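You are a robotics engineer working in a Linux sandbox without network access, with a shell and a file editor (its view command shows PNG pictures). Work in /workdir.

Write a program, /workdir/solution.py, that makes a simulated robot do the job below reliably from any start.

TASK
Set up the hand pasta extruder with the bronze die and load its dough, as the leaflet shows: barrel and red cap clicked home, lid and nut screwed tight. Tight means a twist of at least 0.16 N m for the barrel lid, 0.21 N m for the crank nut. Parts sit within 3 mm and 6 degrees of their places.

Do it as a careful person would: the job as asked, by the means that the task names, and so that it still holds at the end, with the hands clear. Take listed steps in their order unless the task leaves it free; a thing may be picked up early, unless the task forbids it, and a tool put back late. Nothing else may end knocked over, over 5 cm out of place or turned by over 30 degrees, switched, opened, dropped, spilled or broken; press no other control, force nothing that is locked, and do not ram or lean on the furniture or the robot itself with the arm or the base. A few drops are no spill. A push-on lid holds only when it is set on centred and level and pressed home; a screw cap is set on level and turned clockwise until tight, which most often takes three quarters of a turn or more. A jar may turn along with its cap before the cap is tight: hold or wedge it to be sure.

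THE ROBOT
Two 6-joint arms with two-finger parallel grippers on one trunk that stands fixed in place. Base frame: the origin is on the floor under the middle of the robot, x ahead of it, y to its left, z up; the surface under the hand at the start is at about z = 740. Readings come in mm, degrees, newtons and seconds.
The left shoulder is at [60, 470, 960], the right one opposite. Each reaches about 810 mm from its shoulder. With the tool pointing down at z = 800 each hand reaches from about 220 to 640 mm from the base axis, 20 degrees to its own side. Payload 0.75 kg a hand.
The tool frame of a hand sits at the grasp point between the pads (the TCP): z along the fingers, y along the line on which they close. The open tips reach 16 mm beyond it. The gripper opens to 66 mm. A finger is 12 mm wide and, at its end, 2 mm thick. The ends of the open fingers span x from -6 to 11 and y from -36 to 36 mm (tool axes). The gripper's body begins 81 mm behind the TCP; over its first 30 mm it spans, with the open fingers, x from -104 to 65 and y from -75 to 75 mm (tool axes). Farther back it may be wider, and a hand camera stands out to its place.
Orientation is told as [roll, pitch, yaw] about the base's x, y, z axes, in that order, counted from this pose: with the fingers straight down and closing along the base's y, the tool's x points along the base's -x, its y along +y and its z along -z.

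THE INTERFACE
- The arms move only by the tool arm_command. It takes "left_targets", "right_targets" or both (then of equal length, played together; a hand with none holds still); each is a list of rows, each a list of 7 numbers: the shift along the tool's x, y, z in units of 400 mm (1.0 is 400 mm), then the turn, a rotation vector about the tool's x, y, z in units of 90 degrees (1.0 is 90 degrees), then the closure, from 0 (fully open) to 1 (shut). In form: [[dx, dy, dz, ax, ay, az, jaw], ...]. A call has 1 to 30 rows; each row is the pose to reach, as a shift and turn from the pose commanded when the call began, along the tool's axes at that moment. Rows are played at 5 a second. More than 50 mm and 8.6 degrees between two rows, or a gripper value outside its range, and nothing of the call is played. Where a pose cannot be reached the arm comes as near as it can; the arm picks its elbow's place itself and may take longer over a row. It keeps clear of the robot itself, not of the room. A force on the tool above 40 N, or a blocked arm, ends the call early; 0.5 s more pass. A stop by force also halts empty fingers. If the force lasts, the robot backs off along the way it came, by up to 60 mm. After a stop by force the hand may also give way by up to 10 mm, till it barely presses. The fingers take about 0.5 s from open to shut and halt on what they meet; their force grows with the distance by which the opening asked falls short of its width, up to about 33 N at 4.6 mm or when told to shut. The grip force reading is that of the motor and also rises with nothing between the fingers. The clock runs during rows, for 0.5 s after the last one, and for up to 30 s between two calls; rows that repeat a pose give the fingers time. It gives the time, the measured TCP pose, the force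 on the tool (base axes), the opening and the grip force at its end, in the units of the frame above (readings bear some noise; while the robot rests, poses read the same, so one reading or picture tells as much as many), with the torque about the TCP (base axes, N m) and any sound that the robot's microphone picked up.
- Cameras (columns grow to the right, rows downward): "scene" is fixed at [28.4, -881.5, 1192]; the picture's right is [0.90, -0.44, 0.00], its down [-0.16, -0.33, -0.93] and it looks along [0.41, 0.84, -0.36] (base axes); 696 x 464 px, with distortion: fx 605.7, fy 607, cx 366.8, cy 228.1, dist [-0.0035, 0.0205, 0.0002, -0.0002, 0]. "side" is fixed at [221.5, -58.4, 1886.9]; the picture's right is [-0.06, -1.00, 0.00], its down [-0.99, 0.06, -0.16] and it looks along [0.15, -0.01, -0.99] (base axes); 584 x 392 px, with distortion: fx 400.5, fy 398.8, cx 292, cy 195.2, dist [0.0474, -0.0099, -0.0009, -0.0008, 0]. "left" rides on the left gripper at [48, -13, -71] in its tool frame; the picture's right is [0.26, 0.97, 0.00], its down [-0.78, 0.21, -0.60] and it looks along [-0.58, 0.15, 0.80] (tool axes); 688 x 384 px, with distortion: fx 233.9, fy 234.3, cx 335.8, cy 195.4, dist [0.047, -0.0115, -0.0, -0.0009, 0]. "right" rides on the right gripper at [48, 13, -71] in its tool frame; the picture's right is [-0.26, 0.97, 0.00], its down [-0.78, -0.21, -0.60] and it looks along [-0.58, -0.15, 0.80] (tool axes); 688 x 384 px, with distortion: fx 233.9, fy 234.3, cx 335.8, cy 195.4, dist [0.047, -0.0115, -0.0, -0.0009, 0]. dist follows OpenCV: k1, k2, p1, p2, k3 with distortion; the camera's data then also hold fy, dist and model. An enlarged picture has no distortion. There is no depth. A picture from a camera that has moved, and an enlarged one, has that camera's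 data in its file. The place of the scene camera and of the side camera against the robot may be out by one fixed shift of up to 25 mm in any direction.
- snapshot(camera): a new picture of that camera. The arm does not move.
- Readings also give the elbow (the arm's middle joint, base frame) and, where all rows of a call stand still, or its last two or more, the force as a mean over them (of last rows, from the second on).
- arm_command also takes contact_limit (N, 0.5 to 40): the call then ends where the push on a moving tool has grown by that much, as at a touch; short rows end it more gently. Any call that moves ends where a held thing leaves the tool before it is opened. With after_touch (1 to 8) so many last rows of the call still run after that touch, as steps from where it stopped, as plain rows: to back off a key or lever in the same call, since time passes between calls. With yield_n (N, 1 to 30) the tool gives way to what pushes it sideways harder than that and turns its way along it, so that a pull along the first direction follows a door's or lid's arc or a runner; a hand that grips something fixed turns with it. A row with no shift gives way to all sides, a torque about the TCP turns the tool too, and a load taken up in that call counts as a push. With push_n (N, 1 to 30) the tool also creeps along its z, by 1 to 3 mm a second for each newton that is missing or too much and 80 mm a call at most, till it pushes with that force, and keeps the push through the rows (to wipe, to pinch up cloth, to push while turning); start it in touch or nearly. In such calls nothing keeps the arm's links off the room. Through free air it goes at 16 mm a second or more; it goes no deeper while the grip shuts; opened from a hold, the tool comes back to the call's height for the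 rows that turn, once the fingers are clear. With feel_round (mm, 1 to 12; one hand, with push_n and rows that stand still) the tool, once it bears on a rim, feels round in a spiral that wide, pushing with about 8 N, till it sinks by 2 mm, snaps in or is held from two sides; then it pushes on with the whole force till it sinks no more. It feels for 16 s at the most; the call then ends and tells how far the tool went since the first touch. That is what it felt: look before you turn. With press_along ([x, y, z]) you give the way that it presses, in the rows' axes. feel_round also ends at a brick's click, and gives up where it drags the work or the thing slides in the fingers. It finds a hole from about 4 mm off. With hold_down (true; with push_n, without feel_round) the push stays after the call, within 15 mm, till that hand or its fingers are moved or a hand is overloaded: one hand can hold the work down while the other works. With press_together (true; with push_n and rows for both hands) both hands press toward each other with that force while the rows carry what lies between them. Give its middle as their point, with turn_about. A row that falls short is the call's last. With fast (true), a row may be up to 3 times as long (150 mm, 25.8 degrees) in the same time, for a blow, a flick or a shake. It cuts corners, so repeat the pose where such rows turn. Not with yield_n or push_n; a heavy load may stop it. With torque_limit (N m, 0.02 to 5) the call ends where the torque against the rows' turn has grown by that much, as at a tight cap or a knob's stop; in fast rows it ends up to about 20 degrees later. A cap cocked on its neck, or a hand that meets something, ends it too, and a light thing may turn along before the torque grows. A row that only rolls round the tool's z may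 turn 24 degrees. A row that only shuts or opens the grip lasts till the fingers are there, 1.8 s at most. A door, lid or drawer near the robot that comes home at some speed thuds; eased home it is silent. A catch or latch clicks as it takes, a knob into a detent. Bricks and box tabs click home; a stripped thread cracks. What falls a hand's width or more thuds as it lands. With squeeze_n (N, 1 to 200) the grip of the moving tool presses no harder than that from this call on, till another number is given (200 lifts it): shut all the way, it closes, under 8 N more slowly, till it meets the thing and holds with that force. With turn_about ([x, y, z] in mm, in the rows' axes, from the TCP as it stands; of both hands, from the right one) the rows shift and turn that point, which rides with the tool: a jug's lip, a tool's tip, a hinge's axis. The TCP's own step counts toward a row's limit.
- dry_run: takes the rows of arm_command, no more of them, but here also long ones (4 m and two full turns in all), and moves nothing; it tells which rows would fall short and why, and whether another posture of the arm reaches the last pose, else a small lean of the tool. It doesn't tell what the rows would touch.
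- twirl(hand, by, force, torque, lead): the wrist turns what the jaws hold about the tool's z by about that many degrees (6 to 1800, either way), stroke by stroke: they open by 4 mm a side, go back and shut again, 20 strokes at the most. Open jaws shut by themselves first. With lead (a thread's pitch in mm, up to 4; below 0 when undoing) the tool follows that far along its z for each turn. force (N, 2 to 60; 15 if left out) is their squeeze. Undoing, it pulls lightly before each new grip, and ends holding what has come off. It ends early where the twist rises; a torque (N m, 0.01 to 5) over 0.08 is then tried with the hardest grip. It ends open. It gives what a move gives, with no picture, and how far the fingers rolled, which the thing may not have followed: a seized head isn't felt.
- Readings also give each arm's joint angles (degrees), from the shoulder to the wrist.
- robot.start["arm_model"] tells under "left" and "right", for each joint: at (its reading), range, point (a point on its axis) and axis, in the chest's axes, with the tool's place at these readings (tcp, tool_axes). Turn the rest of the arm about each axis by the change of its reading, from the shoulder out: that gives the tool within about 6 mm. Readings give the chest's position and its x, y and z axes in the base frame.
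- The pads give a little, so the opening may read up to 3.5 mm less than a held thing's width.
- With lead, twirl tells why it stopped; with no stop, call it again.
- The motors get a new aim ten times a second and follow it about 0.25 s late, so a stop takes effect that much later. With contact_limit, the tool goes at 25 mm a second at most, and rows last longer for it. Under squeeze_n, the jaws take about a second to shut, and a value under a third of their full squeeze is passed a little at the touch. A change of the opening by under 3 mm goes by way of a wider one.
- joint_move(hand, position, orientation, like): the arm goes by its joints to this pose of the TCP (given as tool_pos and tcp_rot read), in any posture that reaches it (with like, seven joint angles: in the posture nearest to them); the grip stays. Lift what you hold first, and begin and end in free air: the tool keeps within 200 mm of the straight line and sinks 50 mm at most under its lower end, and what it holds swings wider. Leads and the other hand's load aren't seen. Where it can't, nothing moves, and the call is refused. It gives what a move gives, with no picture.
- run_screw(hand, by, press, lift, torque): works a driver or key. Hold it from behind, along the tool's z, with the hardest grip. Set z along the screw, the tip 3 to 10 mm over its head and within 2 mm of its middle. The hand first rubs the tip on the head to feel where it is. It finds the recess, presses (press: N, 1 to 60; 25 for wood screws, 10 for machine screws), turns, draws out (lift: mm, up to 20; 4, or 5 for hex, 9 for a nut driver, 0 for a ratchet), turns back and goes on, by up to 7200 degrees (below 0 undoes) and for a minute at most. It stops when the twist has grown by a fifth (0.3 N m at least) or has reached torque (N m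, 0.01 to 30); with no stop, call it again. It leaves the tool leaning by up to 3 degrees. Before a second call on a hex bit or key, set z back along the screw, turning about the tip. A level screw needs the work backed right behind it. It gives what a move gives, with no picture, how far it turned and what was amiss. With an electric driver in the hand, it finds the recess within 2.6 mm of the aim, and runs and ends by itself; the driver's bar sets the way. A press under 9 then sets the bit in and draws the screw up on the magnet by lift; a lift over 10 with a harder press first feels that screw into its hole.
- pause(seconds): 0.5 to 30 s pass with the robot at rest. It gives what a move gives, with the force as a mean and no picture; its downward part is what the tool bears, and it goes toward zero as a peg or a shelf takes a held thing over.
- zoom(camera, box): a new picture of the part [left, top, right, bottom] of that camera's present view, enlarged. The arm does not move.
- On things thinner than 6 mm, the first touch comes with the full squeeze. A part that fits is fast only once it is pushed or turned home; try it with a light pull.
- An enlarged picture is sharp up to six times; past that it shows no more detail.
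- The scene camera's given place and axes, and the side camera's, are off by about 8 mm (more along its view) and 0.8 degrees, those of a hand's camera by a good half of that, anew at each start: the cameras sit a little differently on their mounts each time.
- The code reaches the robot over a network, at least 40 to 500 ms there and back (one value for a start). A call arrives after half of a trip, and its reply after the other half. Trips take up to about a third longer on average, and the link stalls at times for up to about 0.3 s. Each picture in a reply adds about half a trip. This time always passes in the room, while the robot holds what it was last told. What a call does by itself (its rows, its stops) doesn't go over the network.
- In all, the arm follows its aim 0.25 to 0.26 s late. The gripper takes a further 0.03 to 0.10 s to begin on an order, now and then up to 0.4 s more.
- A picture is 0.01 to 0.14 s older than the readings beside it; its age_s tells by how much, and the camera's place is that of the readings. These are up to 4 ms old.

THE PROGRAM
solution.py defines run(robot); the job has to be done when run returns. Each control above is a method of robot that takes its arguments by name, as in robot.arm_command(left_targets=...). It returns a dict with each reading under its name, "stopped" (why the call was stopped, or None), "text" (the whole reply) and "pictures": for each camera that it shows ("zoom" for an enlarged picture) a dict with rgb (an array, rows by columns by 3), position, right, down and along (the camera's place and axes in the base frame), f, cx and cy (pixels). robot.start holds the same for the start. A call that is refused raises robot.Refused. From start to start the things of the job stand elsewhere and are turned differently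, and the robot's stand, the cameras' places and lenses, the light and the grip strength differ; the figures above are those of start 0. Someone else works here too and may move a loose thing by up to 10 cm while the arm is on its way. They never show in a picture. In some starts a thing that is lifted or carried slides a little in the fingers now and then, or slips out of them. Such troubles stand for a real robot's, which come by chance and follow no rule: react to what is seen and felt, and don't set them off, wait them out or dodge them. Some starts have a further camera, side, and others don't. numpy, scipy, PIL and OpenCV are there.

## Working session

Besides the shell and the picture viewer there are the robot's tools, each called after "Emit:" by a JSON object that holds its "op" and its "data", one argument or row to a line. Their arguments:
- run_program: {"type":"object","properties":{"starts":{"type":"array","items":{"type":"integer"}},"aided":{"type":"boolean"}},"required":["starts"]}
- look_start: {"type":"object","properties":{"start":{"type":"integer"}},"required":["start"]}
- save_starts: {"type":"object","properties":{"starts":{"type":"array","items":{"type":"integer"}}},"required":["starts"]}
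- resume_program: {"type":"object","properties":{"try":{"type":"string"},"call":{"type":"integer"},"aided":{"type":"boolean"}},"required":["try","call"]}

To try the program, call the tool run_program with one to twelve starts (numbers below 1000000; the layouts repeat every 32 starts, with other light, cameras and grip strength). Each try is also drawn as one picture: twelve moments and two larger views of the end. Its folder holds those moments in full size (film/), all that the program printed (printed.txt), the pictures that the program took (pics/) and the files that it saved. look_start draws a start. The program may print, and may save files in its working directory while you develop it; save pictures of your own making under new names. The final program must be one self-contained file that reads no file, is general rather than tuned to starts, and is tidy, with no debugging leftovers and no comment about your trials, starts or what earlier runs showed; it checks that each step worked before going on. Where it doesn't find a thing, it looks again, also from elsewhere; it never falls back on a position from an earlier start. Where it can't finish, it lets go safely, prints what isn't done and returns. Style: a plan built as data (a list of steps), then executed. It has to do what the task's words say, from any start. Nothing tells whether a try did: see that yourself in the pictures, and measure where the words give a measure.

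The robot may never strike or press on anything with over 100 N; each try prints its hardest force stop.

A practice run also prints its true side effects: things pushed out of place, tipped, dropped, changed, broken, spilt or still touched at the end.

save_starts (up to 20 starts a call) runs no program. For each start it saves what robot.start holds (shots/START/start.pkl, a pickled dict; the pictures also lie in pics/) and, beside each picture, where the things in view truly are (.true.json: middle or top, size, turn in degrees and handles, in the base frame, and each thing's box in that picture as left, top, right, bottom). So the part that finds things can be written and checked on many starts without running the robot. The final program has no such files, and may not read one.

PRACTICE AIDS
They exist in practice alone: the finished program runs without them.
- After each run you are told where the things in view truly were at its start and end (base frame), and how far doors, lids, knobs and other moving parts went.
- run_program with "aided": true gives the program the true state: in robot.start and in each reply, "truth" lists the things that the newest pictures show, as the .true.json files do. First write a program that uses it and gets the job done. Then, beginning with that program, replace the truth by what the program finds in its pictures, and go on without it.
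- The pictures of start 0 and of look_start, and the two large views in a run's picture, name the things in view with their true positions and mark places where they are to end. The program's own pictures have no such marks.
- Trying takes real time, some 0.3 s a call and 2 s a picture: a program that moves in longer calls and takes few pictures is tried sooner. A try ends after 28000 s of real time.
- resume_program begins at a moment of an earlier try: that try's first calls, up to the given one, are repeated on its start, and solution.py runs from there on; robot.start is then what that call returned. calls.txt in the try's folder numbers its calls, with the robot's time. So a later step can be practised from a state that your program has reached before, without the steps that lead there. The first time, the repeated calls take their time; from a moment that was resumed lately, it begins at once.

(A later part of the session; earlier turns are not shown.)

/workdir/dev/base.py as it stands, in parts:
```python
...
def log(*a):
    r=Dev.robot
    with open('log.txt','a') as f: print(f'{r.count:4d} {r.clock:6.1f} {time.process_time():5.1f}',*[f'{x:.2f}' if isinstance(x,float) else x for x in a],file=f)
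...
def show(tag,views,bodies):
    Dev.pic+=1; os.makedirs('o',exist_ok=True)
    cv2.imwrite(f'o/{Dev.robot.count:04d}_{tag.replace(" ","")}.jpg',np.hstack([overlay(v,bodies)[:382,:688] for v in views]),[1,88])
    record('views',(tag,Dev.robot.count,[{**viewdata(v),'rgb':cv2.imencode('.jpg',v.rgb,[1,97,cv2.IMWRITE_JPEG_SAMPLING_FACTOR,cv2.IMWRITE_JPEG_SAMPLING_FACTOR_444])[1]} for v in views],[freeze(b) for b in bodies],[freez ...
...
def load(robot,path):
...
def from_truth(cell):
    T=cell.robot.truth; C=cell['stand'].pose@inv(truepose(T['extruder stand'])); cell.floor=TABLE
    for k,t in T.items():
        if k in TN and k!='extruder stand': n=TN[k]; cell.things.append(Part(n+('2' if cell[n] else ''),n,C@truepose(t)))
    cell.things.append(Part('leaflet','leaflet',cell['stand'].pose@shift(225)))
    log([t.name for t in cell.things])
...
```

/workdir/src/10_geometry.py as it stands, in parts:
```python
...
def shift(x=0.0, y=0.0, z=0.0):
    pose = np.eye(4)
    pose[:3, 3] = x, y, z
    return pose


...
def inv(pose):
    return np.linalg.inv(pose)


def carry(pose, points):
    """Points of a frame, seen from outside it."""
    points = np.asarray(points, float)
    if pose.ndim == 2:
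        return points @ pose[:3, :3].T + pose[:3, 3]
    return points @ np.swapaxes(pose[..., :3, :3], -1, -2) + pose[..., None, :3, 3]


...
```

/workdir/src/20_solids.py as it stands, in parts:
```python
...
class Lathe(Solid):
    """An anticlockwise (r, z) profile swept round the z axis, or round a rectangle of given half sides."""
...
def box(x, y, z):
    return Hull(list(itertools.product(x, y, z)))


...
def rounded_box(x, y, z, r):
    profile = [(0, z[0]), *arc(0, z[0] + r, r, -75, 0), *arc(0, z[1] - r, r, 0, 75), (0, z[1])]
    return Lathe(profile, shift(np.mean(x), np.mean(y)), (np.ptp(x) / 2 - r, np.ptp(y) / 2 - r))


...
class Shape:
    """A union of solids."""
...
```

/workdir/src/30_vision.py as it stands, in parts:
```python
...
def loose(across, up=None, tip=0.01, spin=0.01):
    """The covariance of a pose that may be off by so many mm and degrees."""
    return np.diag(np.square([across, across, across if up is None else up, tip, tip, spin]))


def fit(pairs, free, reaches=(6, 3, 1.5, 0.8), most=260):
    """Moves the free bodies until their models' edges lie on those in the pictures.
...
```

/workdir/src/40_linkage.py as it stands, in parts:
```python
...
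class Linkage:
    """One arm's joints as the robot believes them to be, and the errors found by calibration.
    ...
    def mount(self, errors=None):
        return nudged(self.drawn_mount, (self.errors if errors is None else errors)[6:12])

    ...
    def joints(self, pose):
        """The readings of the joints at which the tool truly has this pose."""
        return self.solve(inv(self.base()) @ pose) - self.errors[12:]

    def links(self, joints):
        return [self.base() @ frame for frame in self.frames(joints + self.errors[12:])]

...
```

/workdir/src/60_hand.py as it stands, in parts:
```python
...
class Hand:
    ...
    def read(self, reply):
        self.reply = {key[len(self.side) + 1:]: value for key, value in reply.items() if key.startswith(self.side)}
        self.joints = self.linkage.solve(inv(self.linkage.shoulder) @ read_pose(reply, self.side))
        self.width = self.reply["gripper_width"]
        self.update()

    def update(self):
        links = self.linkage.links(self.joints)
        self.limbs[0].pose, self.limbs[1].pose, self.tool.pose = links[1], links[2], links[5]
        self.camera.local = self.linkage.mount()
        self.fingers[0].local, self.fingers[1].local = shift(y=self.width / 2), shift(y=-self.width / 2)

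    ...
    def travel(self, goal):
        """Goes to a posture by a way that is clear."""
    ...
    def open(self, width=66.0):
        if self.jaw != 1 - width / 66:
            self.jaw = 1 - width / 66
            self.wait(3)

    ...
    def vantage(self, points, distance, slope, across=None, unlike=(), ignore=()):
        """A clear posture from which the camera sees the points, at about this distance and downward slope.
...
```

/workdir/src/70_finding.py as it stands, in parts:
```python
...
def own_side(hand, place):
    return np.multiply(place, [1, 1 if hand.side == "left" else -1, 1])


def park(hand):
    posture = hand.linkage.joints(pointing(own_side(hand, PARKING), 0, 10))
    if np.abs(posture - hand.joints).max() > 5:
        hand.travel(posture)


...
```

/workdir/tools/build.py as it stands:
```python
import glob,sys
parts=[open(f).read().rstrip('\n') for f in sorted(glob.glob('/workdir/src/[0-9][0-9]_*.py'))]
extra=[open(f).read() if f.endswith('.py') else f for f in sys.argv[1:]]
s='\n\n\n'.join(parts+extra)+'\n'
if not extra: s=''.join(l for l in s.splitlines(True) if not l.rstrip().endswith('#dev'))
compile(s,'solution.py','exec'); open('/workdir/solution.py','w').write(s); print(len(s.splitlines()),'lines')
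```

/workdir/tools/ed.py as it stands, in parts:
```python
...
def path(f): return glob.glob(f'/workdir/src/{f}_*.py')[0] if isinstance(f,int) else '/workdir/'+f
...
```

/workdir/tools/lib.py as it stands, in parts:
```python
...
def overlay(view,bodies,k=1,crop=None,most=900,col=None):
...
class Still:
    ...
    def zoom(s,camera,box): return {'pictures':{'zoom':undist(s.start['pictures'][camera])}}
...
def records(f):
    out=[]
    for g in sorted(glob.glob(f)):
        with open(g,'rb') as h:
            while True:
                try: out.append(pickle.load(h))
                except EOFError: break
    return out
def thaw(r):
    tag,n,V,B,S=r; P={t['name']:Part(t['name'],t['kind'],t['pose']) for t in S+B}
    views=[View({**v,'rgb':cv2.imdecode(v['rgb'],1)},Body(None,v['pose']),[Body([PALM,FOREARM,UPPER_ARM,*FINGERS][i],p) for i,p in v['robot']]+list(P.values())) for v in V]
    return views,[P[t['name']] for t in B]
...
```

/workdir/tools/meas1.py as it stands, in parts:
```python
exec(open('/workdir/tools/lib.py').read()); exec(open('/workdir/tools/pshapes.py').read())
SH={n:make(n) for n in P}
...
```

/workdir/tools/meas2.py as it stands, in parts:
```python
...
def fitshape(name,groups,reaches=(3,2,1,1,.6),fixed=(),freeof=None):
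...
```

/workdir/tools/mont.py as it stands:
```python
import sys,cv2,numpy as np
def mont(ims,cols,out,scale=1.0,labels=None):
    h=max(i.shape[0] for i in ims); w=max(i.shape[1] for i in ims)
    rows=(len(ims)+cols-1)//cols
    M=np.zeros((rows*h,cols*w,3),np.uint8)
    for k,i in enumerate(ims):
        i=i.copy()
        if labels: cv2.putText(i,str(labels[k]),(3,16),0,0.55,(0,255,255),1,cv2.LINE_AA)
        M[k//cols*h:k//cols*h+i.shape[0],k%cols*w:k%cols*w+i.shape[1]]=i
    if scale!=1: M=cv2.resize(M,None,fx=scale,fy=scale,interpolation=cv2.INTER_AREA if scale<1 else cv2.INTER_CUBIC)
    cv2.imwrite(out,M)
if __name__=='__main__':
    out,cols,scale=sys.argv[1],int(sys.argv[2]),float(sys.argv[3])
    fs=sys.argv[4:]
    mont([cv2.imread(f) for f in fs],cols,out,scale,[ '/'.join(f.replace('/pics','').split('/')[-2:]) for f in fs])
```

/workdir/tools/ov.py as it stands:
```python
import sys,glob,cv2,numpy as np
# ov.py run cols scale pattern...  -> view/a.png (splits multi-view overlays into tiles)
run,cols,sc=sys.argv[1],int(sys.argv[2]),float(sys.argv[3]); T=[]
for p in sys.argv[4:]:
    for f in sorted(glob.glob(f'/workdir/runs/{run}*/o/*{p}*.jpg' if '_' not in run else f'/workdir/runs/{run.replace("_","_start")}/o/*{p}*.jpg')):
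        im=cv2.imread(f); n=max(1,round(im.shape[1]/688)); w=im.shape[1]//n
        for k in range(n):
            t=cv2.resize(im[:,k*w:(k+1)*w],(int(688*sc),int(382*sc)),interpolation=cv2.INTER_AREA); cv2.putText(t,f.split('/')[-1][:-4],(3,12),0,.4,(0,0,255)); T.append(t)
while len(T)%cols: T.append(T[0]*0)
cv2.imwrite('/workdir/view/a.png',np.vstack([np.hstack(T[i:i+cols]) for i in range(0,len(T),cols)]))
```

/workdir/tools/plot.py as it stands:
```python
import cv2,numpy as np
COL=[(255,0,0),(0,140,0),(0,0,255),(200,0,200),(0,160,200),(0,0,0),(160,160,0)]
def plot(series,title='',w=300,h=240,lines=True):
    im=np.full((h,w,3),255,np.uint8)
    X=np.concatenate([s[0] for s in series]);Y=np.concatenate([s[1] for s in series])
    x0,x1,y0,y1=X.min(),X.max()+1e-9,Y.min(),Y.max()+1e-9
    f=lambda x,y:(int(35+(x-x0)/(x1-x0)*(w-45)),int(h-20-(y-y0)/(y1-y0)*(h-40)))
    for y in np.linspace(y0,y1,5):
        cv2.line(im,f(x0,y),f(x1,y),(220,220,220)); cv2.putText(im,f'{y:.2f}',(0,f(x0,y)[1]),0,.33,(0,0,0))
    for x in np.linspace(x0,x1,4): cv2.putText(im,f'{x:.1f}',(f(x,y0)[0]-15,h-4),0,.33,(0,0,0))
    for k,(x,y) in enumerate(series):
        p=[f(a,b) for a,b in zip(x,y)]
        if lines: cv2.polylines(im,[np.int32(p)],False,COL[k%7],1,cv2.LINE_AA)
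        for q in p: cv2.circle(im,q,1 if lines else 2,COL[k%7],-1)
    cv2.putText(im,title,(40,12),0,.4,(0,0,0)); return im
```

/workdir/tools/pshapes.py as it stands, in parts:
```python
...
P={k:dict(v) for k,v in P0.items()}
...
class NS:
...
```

View /workdir/view/a.png

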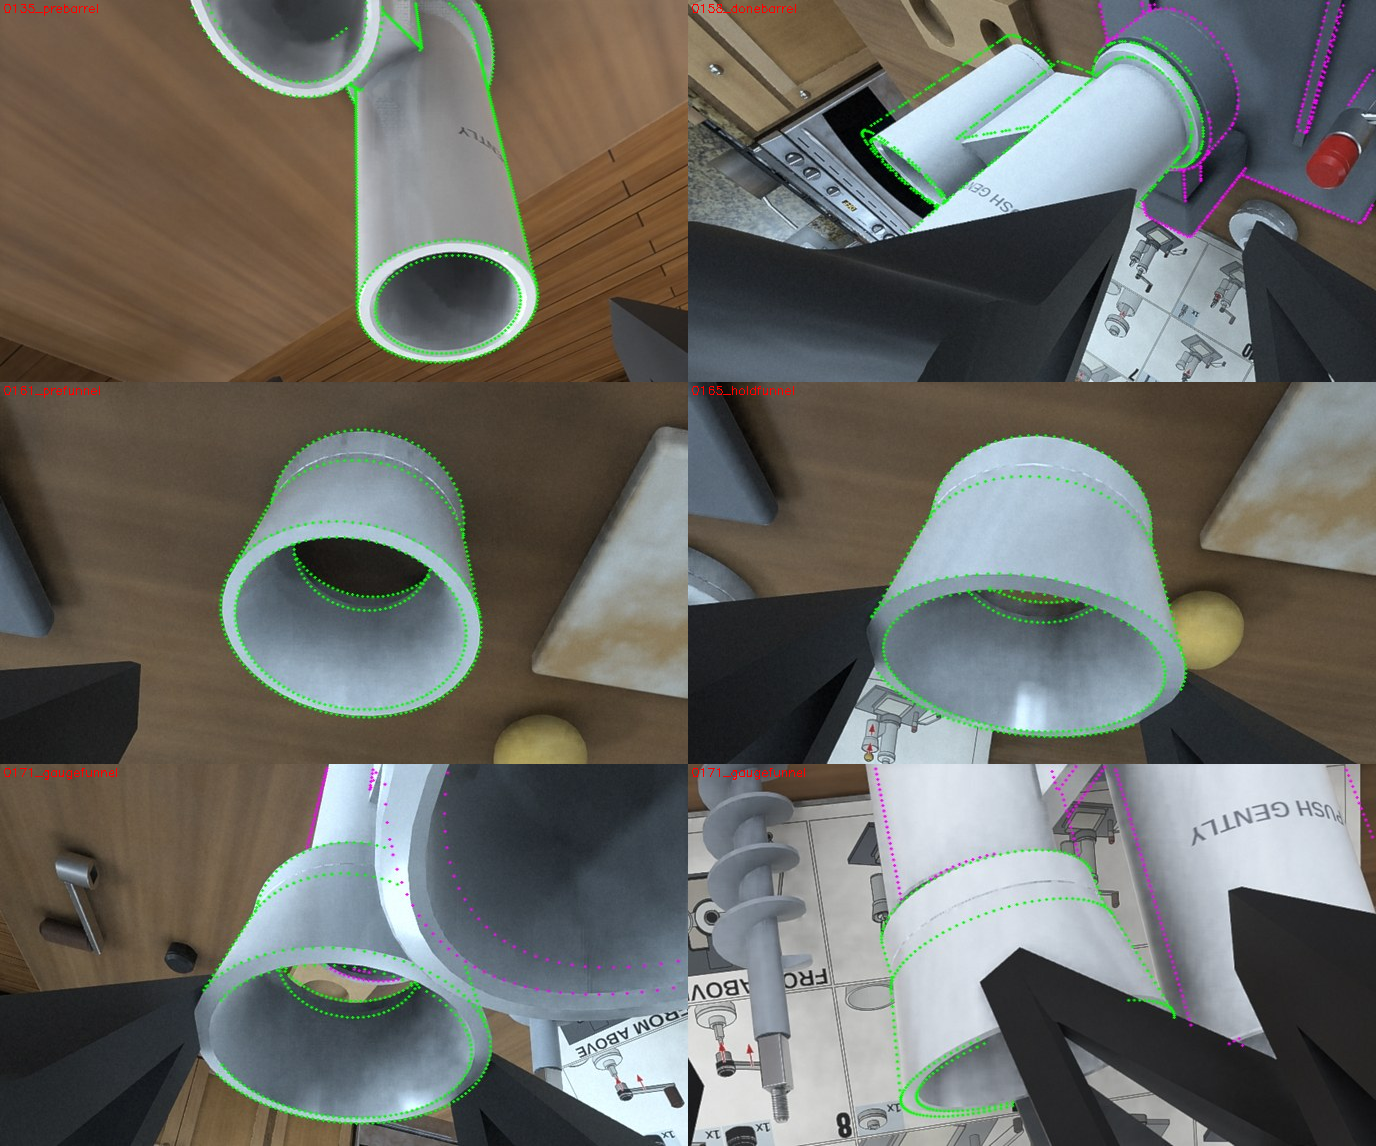

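```bash
cd /workdir && cat tools/meas2.py | cut -c1-250; cat tools/pshapes.py | cut -c1-330
```

```text
_n=__name__; __name__='x'; exec(open('/workdir/tools/meas1.py').read()); __name__=_n
cams=pickle.load(open('tools/cams.pkl','rb'))
DATA=[]
for d in sorted(glob.glob('runs/00[67]_*')):
    B,out=load(d)
    if d.endswith('start2'): out=out[1:]
    for cam,C,full,Z in out: C.pose=cams[d,cam]
    DATA.append((d,B,out))
def pairs_of(name):
    G=[]
    for d,B,out in DATA:
        for b in B:
            if NAMES[b.name]==name:
                pr=[(Z[b.name],b) for cam,C,full,Z in out if b.name in Z and Outline(Z[b.name],b,60).share>.5]
                if pr: G.append(pr)
    return G
def fitshape(name,groups,reaches=(3,2,1,1,.6),fixed=(),freeof=None):
    keys=[k for k in P[name] if k not in fixed]
    for reach in reaches:
        S0=make(name); SP=[make(name,dict(P[name],**{k:P[name][k]+.01})) for k in keys]
        H=np.eye(len(keys))/1.5**2; g=np.zeros(len(keys)); from scipy.spatial import cKDTree
        for pr in groups:
            b=pr[0][1]; b.shape=S0
            free=freeof(pr) if freeof else {b:loose(1,.3,.05,1)}
            fit(pr,free,(reach,)); fb=list(free)[0]
            Hl=np.zeros((len(keys)+6,)*2); gl=np.zeros(len(keys)+6); Hl[-6:,-6:]=inv(free[fb])
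            for v,_ in pr:
                o=Outline(v,b,900)
                if len(o.rows)<5: continue
                o.search(reach); off,w=o.misfit(reach*.45); eye=carry(inv(b.pose),v.camera.pose[:3,3]); sl=o.slopes(fb.pose[:3,3]); J=[]
                for s in SP:
                    e=s.edges(eye)[:,0]; dd,i=cKDTree(e).query(o.rows[:,0]); mv=(e[i]-o.rows[:,0])*(dd<.08)[:,None]/.01
                    J.append(((mv@b.pose[:3,:3].T)*sl[:,:3]).sum(1))
                J=np.c_[np.array(J).T,sl]; w=w*.2/np.hypot(.4,.15*o.scale)**2
                Hl+=J.T@(J*w[:,None]); gl+=J.T@(off*w); v.blurs={}
            K=Hl[:-6,-6:]@inv(Hl[-6:,-6:]); H+=Hl[:-6,:-6]-K@Hl[-6:,:-6]; g+=gl[:-6]-K@gl[-6:]
        for k,x in zip(keys,np.linalg.solve(H,g)): P[name][k]=round(P[name][k]+float(x),3)
    sd=np.sqrt(np.diag(inv(H)))
    print(name,' '.join(f'{k}={P[name][k]:.1f}'+('?' if s>.3 else '') for k,s in zip(keys,sd)))
    S0=make(name)
    for pr in groups: pr[0][1].shape=S0
    json.dump(P,open('tools/params.json','w'))
if __name__=='__main__':
    if sys.argv[1]=='cams':
        for d,B,out in DATA:
            for cam,C,full,Z in out:
                pr=[(Z[b.name],b) for b in B if b.name in Z]
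                fit(pr,{C:loose(20,20,1,1),**{b:loose(.35,.01,.01,.4) for b in B}},(4,2,1,.8)); cams[d,cam]=C.pose
                for v in Z.values(): v.blurs={}
        pickle.dump(cams,open('tools/cams.pkl','wb'))
    else:
        ims=[]
        for n in sys.argv[2:]:
            G=pairs_of(n)
            if sys.argv[1]=='fit': fitshape(n,G,fixed=('w',))
            pr=[p for g in G for p in g]; pr.sort(key=lambda p:-p[0].f/p[0].project(p[1].middle)[1]*Outline(*p,60).share)
            sc=[p for p in pr if p[0].size[0]==696][:2]+[p for p in pr if p[0].size[0]!=696][:1]
            ims+=[overlay(v,[b],2,310,300) for v,b in sc]
        mont(ims,6,'view/a.png')
# parametric shapes, for measuring only
import json,os
P0=dict(
stand=dict(x0=-80,x1=100,y0=-100,y1=112,h=12,pr=3,cx0=58,cx1=92,cy=20,ch=91,cr=3,R=33.5,z0=58,z1=88,ri=25.5,rc=27.5,zc=85.5,rl=21,zl=62,by=15,bz0=66,bz1=87,py=86,p1r=7.5,p1z=50,p2r=4,p2z=82,rx0=-72,rx1=42,ry0=52,ry1=56,rz=16),
pan=dict(a=50,b=65,r=8,h=20,f=3,w=1.2),
wire=dict(hr=8.5,hi=4.4,hh=20,L=135,kr=7.5,kz0=0,kz1=24,ax=22,bx=105,ay=-32,rr=2.6,rz=2),
die=dict(R=24.5,h=7,pr=6,ph=22,c=.6),
funnel=dict(R0=24,z0=9,R1=23.5,z1=11,R2=29.5,h=36,ri=26.5,rj=18),
auger=dict(r=7,h=150,s=5,h2=175,r3=3.5,h3=189,R=19,f0=14,f1=122,pitch=22,phase=0),
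crank=dict(hr=11,hh=20,L=86,bz0=15,bz1=20,by=7,bx=95,kr=11,kz=66,kc=3,s=5.6),
pusher=dict(R=16.5,z0=4,z1=42,z2=46,Ro=20,Ri=13,t=6,zc=72,nw=8),
cap=dict(R=8.5,h=16,rt=6.3,zc=13.5),
barrel=dict(r0=24.6,z0=14,rf=31,z1=20,R=25,h=150,ri=20.5,hx=64,hR=21,hz0=28,hz1=105,hi=18,wy=12,wz0=30,wz1=60,wz2=88),
lid=dict(R=29.5,h=18,br=12,bh=30,ri=7.8),
nut=dict(R=14,h=18,rt=11,zc=14.5),
ball=dict(R=15.3,h=14.5),
)
P={k:dict(v) for k,v in P0.items()}
if os.path.exists('/workdir/tools/params.json'):
    for k,v in json.load(open('/workdir/tools/params.json')).items(): P[k].update({a:b for a,b in v.items() if a in P[k]})
class NS:
    def __init__(s,d): s.__dict__.update(d)
def make(name,d=None):
    p=NS(d or P[name])
    if name=='stand':
        return Shape(rounded_box((p.x0,p.x1),(p.y0,p.y1),(0,p.h),p.pr),rounded_box((p.cx0,p.cx1),(-p.cy,p.cy),(6,p.ch),p.cr),
          Lathe([(p.rl,p.z0),(p.R,p.z0),(p.R,p.z1),(p.rc,p.z1),(p.ri,p.zc),(p.ri,p.zl),(p.rl,p.zl)],crease=25),box((29,60),(-p.by,p.by),(p.bz0,p.bz1)),
          Lathe([(0,p.h),(p.p1r,p.h),(p.p1r,p.p1z),(p.p2r,p.p1z),(p.p2r,p.p2z-1.5),(p.p2r-1.2,p.p2z),(0,p.p2z)],shift(0,p.py)),
          *[box((p.rx0,p.rx1),(s*p.ry0,s*p.ry1),(p.h,p.rz)) for s in (1,-1)])
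    if name=='pan':
        return Shape(Lathe([(0,0),*arc(p.r-p.f,p.f,p.f,-90,0),(p.r,p.h),(p.r-p.w,p.h),*arc(p.r-p.w-2,3.5,2,0,-90),(0,1.5)],half=(p.a-p.r,p.b-p.r)))
    if name=='wire':
        pts=[(0,0,p.rz),(p.ax,p.ay,p.rz),(p.bx,p.ay,p.rz),(p.L,0,p.rz)]
        return Shape(Lathe([(p.hi,0),(p.hr,0),(p.hr,p.hh),(p.hi,p.hh)]),Lathe([(0,p.kz0),(p.kr,p.kz0),(p.kr,p.kz1-2),(p.kr-2,p.kz1),(0,p.kz1)],shift(p.L)),*[rod(a,b,p.rr) for a,b in zip(pts,pts[1:])])
    if name=='die': return Shape(Lathe([(0,0),(p.R-p.c,0),(p.R,p.c),(p.R,p.h-p.c),(p.R-p.c,p.h),(p.pr,p.h),(p.pr,p.ph-1),(p.pr-1,p.ph),(0,p.ph)]))
    if name=='funnel': return Shape(Lathe([(21.6,0),(p.R0,0),(p.R0,p.z0),(p.R1,p.z1),(p.R2,p.h),(p.ri,p.h),(p.rj,10),(21.6,10)],crease=60))
    if name=='auger': return Shape(Lathe([(0,0),(p.r,0),(p.r,p.h),(0,p.h)]),box((-p.s,p.s),(-p.s,p.s),(p.h,p.h2)),Lathe([(0,p.h2),(p.r3,p.h2),(p.r3,p.h3-1),(p.r3-1,p.h3),(0,p.h3)]),Flight(p.R,p.f0,p.f1,p.pitch,p.phase))
    if name=='crank': return Shape(Lathe([(0,0),(p.hr,0),(p.hr,p.hh),(0,p.hh)]),box((8,p.bx),(-p.by,p.by),(p.bz0,p.bz1)),Lathe([(0,p.bz1),(p.kr-1.5,p.bz1),(p.kr,p.bz1+2),(p.kr,p.kz-p.kc),(p.kr-p.kc,p.kz),(0,p.kz)],shift(p.L)))
    if name=='pusher': return Shape(Lathe([(0,0),(p.R,0),(p.R,p.z0),(0,p.z0)]),Lathe([(0,p.z1),(p.R,p.z1),(p.R,p.z2),(0,p.z2)]),box((-15.5,15.5),(-1.5,1.5),(p.z0,p.z1)),box((-1.5,1.5),(-15.5,15.5),(p.z0,p.z1)),box((-p.t,p.t),(-p.nw,p.nw),(p.z2,54)),Lathe([(p.Ri,-p.t),(p.Ro,-p.t),(p.Ro,p.t),(p.Ri,p.t)],shift(z=p.zc)@turn('y',90))
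    if name in('cap','nut'): return Shape(Lathe([(0,0),(p.R,0),(p.R,p.zc),(p.rt,p.h),(0,p.h)],crease=30))
    if name=='barrel': return Shape(Lathe([(p.ri,0),(p.r0,0),(p.r0,p.z0),(p.rf,p.z0),(p.rf,p.z1),(p.R,p.z1),(p.R,p.h),(p.ri,p.h)]),Lathe([(0,p.hz0),(p.hR,p.hz0),(p.hR,p.hz1),(p.hi,p.hz1),(p.hi,p.hz0+3),(0,p.hz0+3)],shift(p.hx)),Hull([(x,s*p.wy,z) for s in(1,-1) for x,z in((22,p.wz0),(47,p.wz0),(22,p.wz1),(47,p.wz2))]))
    if name=='lid': return Shape(Lathe([(26,0),(p.R,0),(p.R,p.h),(p.br,p.h),(p.br,p.bh),(p.ri,p.bh),(p.ri,13),(26,13)]))
    if name=='ball': return Shape(Lathe([(0,0)]+[(p.R*np.cos(a),p.h+p.h*np.sin(a)) for a in np.radians(np.arange(-75,76,15))]+[(0,2*p.h)]))
NAMES={'small floured pan':'pan','swing wire arm':'wire','bronze rigatoni die':'die','hopper funnel':'funnel','feed auger':'auger','extruder crank':'crank','firm dough ball':'ball','loop pusher':'pusher','post cap':'cap','extruder barrel':'barrel','barrel lid':'lid','crank nut':'nut','steel spaghetti die':'die','extruder stand':
```

```bash
cd /workdir && cat > dev/e4.py <<'E'
def experiment(robot):
    cell=load(robot,'/workdir/runs/010_start0/ck/66.pkl'); from_truth(cell)
    for hand in cell.hands:
        park(hand.other)
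        for p in cell.things:
            if p.name in('leaflet','ball2') or own_side(hand,p.middle)[1]<-190: continue
            seen=[]
            for slope in((60,35,15,15,25,15,40) if p.name=='stand' else (60,35,15,20,30)):
                try: q=hand.vantage(p.points,130+p.shape.radius,slope,unlike=seen,ignore=[p]); hand.travel(q)
                except Trouble as e: log(e); continue
                seen+=[q]; show('m'+p.name,[hand.zoom(p.points,8)],[p])
                if p.name=='stand':
                    for pts in([(-35,-35,60),(35,35,95),(-35,35,60),(35,-35,60),(35,35,60),(-35,-35,95)],[(0,88,5),(0,88,85)]): show('mstand',[hand.zoom(carry(p.pose,pts),10)],[p])
        hand.travel(hand.vantage(cell['leaflet'].points,400,30,ignore=cell.things)); show('mleaflet',[hand.zoom()],[cell['leaflet']])
E
python3 tools/build.py dev/base.py dev/e4.py
```

```text
1532 lines
```

Emit:
{"op": "resume_program", "data": {
  "try": "010_start0",
  "call": 66
}}

```text
start 0: the program ran to its end; ended at 679 s after 279 calls; force stops 0; side effects: none; picture: runs/015_start0/film.png
truly, at the start (base frame, mm): small floured pan middle [315.0, 118.0, 750.0], turned -175.0 degrees; swing wire arm middle [401.0, 437.0, 751.0], turned 90.0 degrees; bronze rigatoni die middle [390.0, -184.0, 751.0], turned -165.0 degrees; hopper funnel middle [523.0, 204.0, 758.0], turned -82.0 degrees; feed auger middle [610.0, -134.0, 834.0], turned 101.0 degrees; extruder crank middle [293.0, -325.0, 751.0], turned -83.0 degrees; firm dough ball middle [590.0, 276.0, 754.0], turned -146.0 degrees; firm dough ball middle [431.0, 226.0, 754.0], turned -3.0 degrees; loop pusher middle [449.0, 318.0, 786.0], turned 86.0 degrees; post cap middle [273.0, -41.0, 748.0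], turned -165.0 degrees; extruder barrel middle [562.0, -469.0, 815.0], turned 85.0 degrees; barrel lid middle [629.0, 41.0, 755.0], turned 176.0 degrees; crank nut middle [389.0, -353.0, 749.0], turned -50.0 degrees; steel spaghetti die middle [306.0, -115.0, 751.0], turned -90.0 degrees; extruder stand middle [481.0, 6.0, 785.0], turned -90.0 degrees; dough board middle [521.0, 315.0, 744.0], turned -90.0 degrees
truly, at the end (base frame, mm): small floured pan middle [315.0, 118.0, 750.0], turned -175.0 degrees; swing wire arm middle [401.0, 437.0, 751.0], turned 90.0 degrees; bronze rigatoni die middle [390.0, -184.0, 751.0], turned -165.0 degrees; hopper funnel middle [523.0, 204.0, 758.0], turned -82.0 degrees; feed auger middle [610.0, -134.0, 834.0], turned 101.0 degrees; extruder crank middle [293.0, -325.0, 751.0], turned -83.0 degrees; firm dough ball middle [590.0, 276.0, 754.0], turned -146.0 degrees; firm dough ball middle [431.0, 226.0, 754.0], turned -3.0 degrees; loop pusher middle [449.0, 318.0, 786.0], turned 86.0 degrees; post cap middle [273.0, -41.0, 748.0], turned -165.0 degrees; extruder barrel middle [562.0, -469.0, 815.0], turned 85.0 degrees; barrel lid middle [629.0, 41.0, 755.0], turned 176.0 degrees; crank nut middle [389.0, -353.0, 749.0], turned -50.0 degrees; extruder stand middle [481.0, 6.0, 785.0], turned -90.0 degrees; drying block middle [531.0, -275.0, 750.0], turned -90.0 degrees; leaflet middle [776.0, -16.0, 873.0], turned -91.0 degrees
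```

```bash
cd /workdir && cat runs/015*/log.txt | cut -c1-260; ls runs/015*/o | wc -l;  python3 tools/ov.py 015 4 .65 mwire mleaf 00[78]*mstand
```

```text
  66    0.0   1.1 ['stand', 'pan', 'wire arm', 'die', 'funnel', 'auger', 'crank', 'ball', 'ball2', 'pusher', 'cap', 'barrel', 'lid', 'nut', 'steel die', 'board', 'block', 'leaflet']
  67  131.0   1.2 TEXT arm_command left joints allow a turn about the tool's z of: [190.0, -150.0]
 111  203.2   3.2 TEXT arm_command left joints allow a turn about the tool's z of: [40.0, -310.0] | the left forearm leant on something, up to 11 N | stops so far: 1 | stopped in row 19 (left hand): the arm was blocked; the commanded pose is now the measured o
 112  204.0   3.2 TEXT joint_move stops so far: 1
 112  204.0   3.2 the left arm was stopped (stopped in row 19 (left hand): the arm was blocked; the commanded pose is now the measured one)
 113  206.4   3.2 TEXT arm_command left joints allow a turn about the tool's z of: [40.0, -300.0] | stops so far: 1
 212  421.2   8.5 TEXT arm_command right joints allow a turn about the tool's z of: [200.0, -140.0] | stops so far: 1
 345  679.3  15.7 END
148
```

View /workdir/view/a.png

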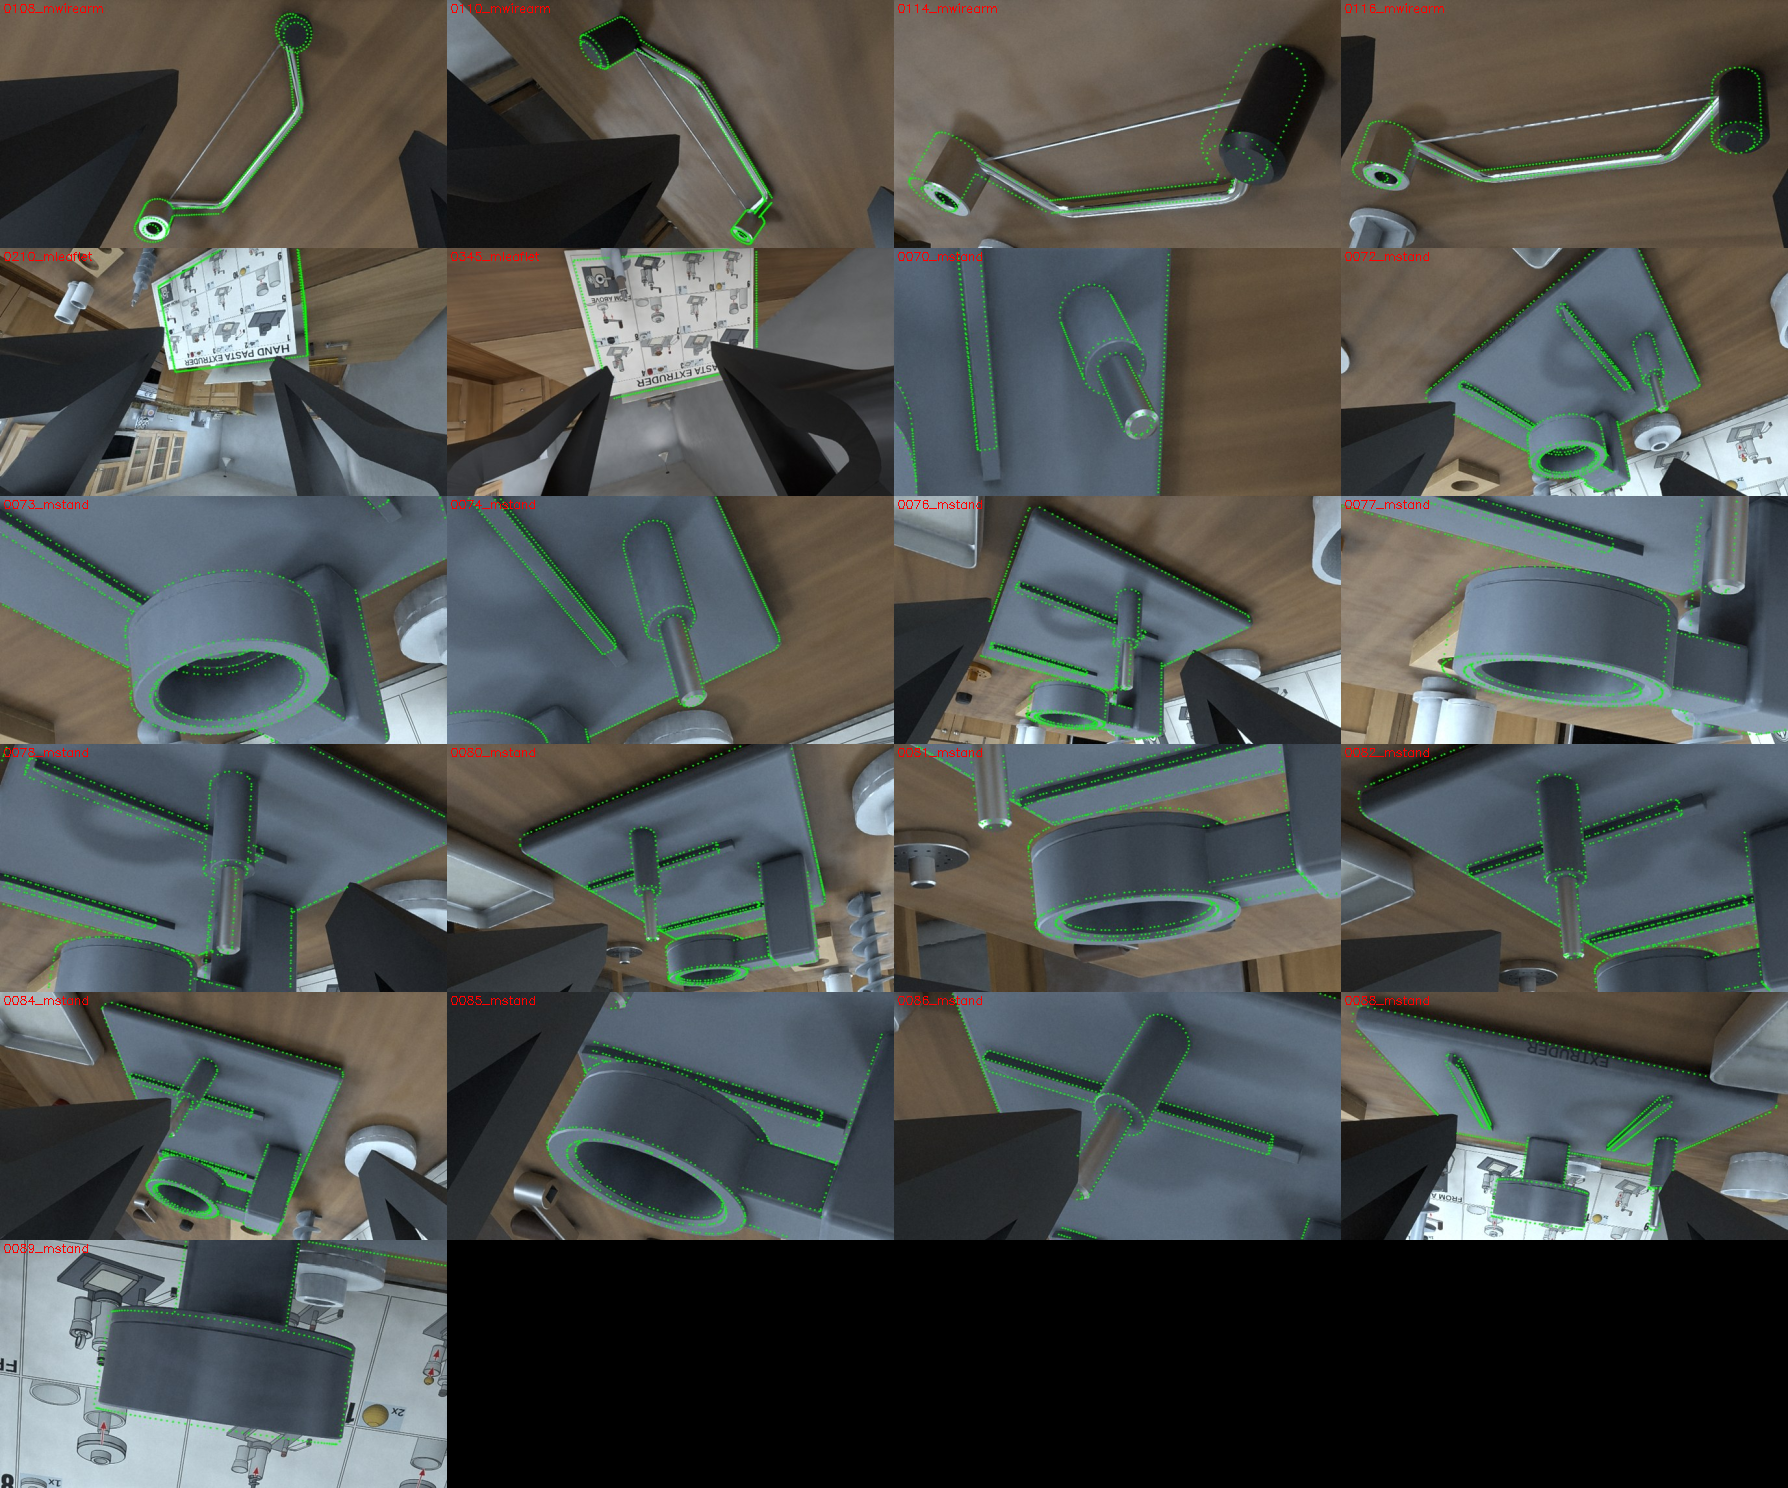

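```bash
cd /workdir && cat > tools/meas7.py <<'E'
exec(open('tools/lib.py').read()); exec(open('tools/pshapes.py').read())
_s=open('tools/meas2.py').read(); exec(_s[_s.index('def fitshape'):_s.index("if __name__=='__main__'")].replace('params.json','params2.json'))
if os.path.exists('tools/params2.json'): P.update(json.load(open('tools/params2.json')))
R=records('runs/015_start0/views.pkl'); ST=pickle.load(open('runs/010_start0/ck/66.pkl','rb'))
def linkages():
    out=[]
    for side,(a,l,h) in zip(('left','right'),ST['hands']): L=Linkage(ST['start'],side); vars(L).update(pickle.loads(pickle.dumps(l))); out.append(L)
    return out
L0=linkages()
def posture(r): k=int(r[1]>210); return k,L0[k].joints(r[2][0]['pose']@inv(L0[k].mount()))
_make=make
def make(name,d=None):
    p=NS(d or P[name])
    if name=='stand':
        return Shape(rounded_box((p.x0,p.x0+180),(p.y0,p.y0+212),(0,p.h),p.pr),rounded_box((p.cx0,p.cx1),(-p.cy,p.cy),(6,p.ch),p.cr),
          Lathe([(p.rl,p.z0),(p.R,p.z0),(p.R,p.z1),(p.ri,p.z1),(p.ri,p.zl),(p.rl,p.zl)],crease=25),box((29,60),(-p.by,p.by),(p.bz0,p.bz1)),
          Lathe([(0,p.h),(p.p1r,p.h),(p.p1r,p.p1z),(p.p2r,p.p1z),(p.p2r,p.p2z-p.pc),(p.p2r-p.pc,p.p2z),(0,p.p2z)],shift(0,p.py)),
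          *[box((p.rx0,p.rx1),(s*p.ry0,s*p.ry1),(p.h,p.rz)) for s in (1,-1)])
    return _make(name,d)
E
cat > /tmp/a.py <<'E'
exec(open('tools/meas7.py').read())
M=records('runs/015_start0/moves.pkl')
for m in M:
    if m[0]=='left':
        l=L0[0].links(m[1])
        if max(l[3][1,3],l[5][1,3])>600: print(m[1],l[2][:3,3],l[3][:3,3],l[5][:3,3])
s=P['stand']
for k in('x1','y1','rc','zc'): s.pop(k,None)
s.update(rx1=48,pc=1.3,ch=90,z0=64,z1=89.5,ri=25.3)
rs=[r for r in R if r[0]=='mstand']; G=[]; Q=[]
for i in range(0,len(rs),3):
    V=[thaw(r) for r in rs[i:i+3]]; b=V[0][1][0]
    for v,_ in V: v[0].camera=V[0][0][0].camera; v[0].screens=V[0][0][0].screens
    G.append([(v[0],b) for v,_ in V]); Q.append(posture(rs[i])); fit(G[-1],{G[-1][0][0].camera:loose(5,5,1,1)},(6,3,2))
fitshape('stand',G,(3,2,1.5,1,.6,.6),freeof=lambda pr:{pr[0][0].camera:loose(5,5,1,1)})
pickle.dump([(q,g[0][0].camera.pose,fit(g,{g[0][0].camera:loose(5,5,1,1)},(.6,))[g[0][0].camera]) for q,g in zip(Q,G)],open('/tmp/sc.pkl','wb'))
mont([overlay(v,[b]) for g in (G[1],G[3],G[5]) for v,b in g],3,'view/a.png')
E
python3 /tmp/a.py
```

```text
[ 37.57  38.13 112.36 -58.2   79.44 134.92] [ 248.67  597.65 1160.63] [370.28 685.24 900.75] [381.09 511.28 803.17]
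[ 43.11  21.08 128.07 -63.47  61.63 130.35] [ 182.53  570.14 1219.37] [300.08 672.78 963.15] [365.41 541.28 827.74]
stand x0=-80.0 y0=-100.0 h=11.9 pr=4.5 cx0=58.0 cx1=91.6 cy=19.9 ch=88.4 cr=3.9 R=33.9 z0=63.0 z1=88.3 ri=25.8 rl=20.6 zl=66.7 by=14.9 bz0=67.2 bz1=85.9 py=87.9 p1r=7.9 p1z=49.5 p2r=4.0 p2z=80.6 rx0=-71.4 rx1=49.7 ry0=52.0 ry1=57.8 rz=16.4 pc=1.0
```

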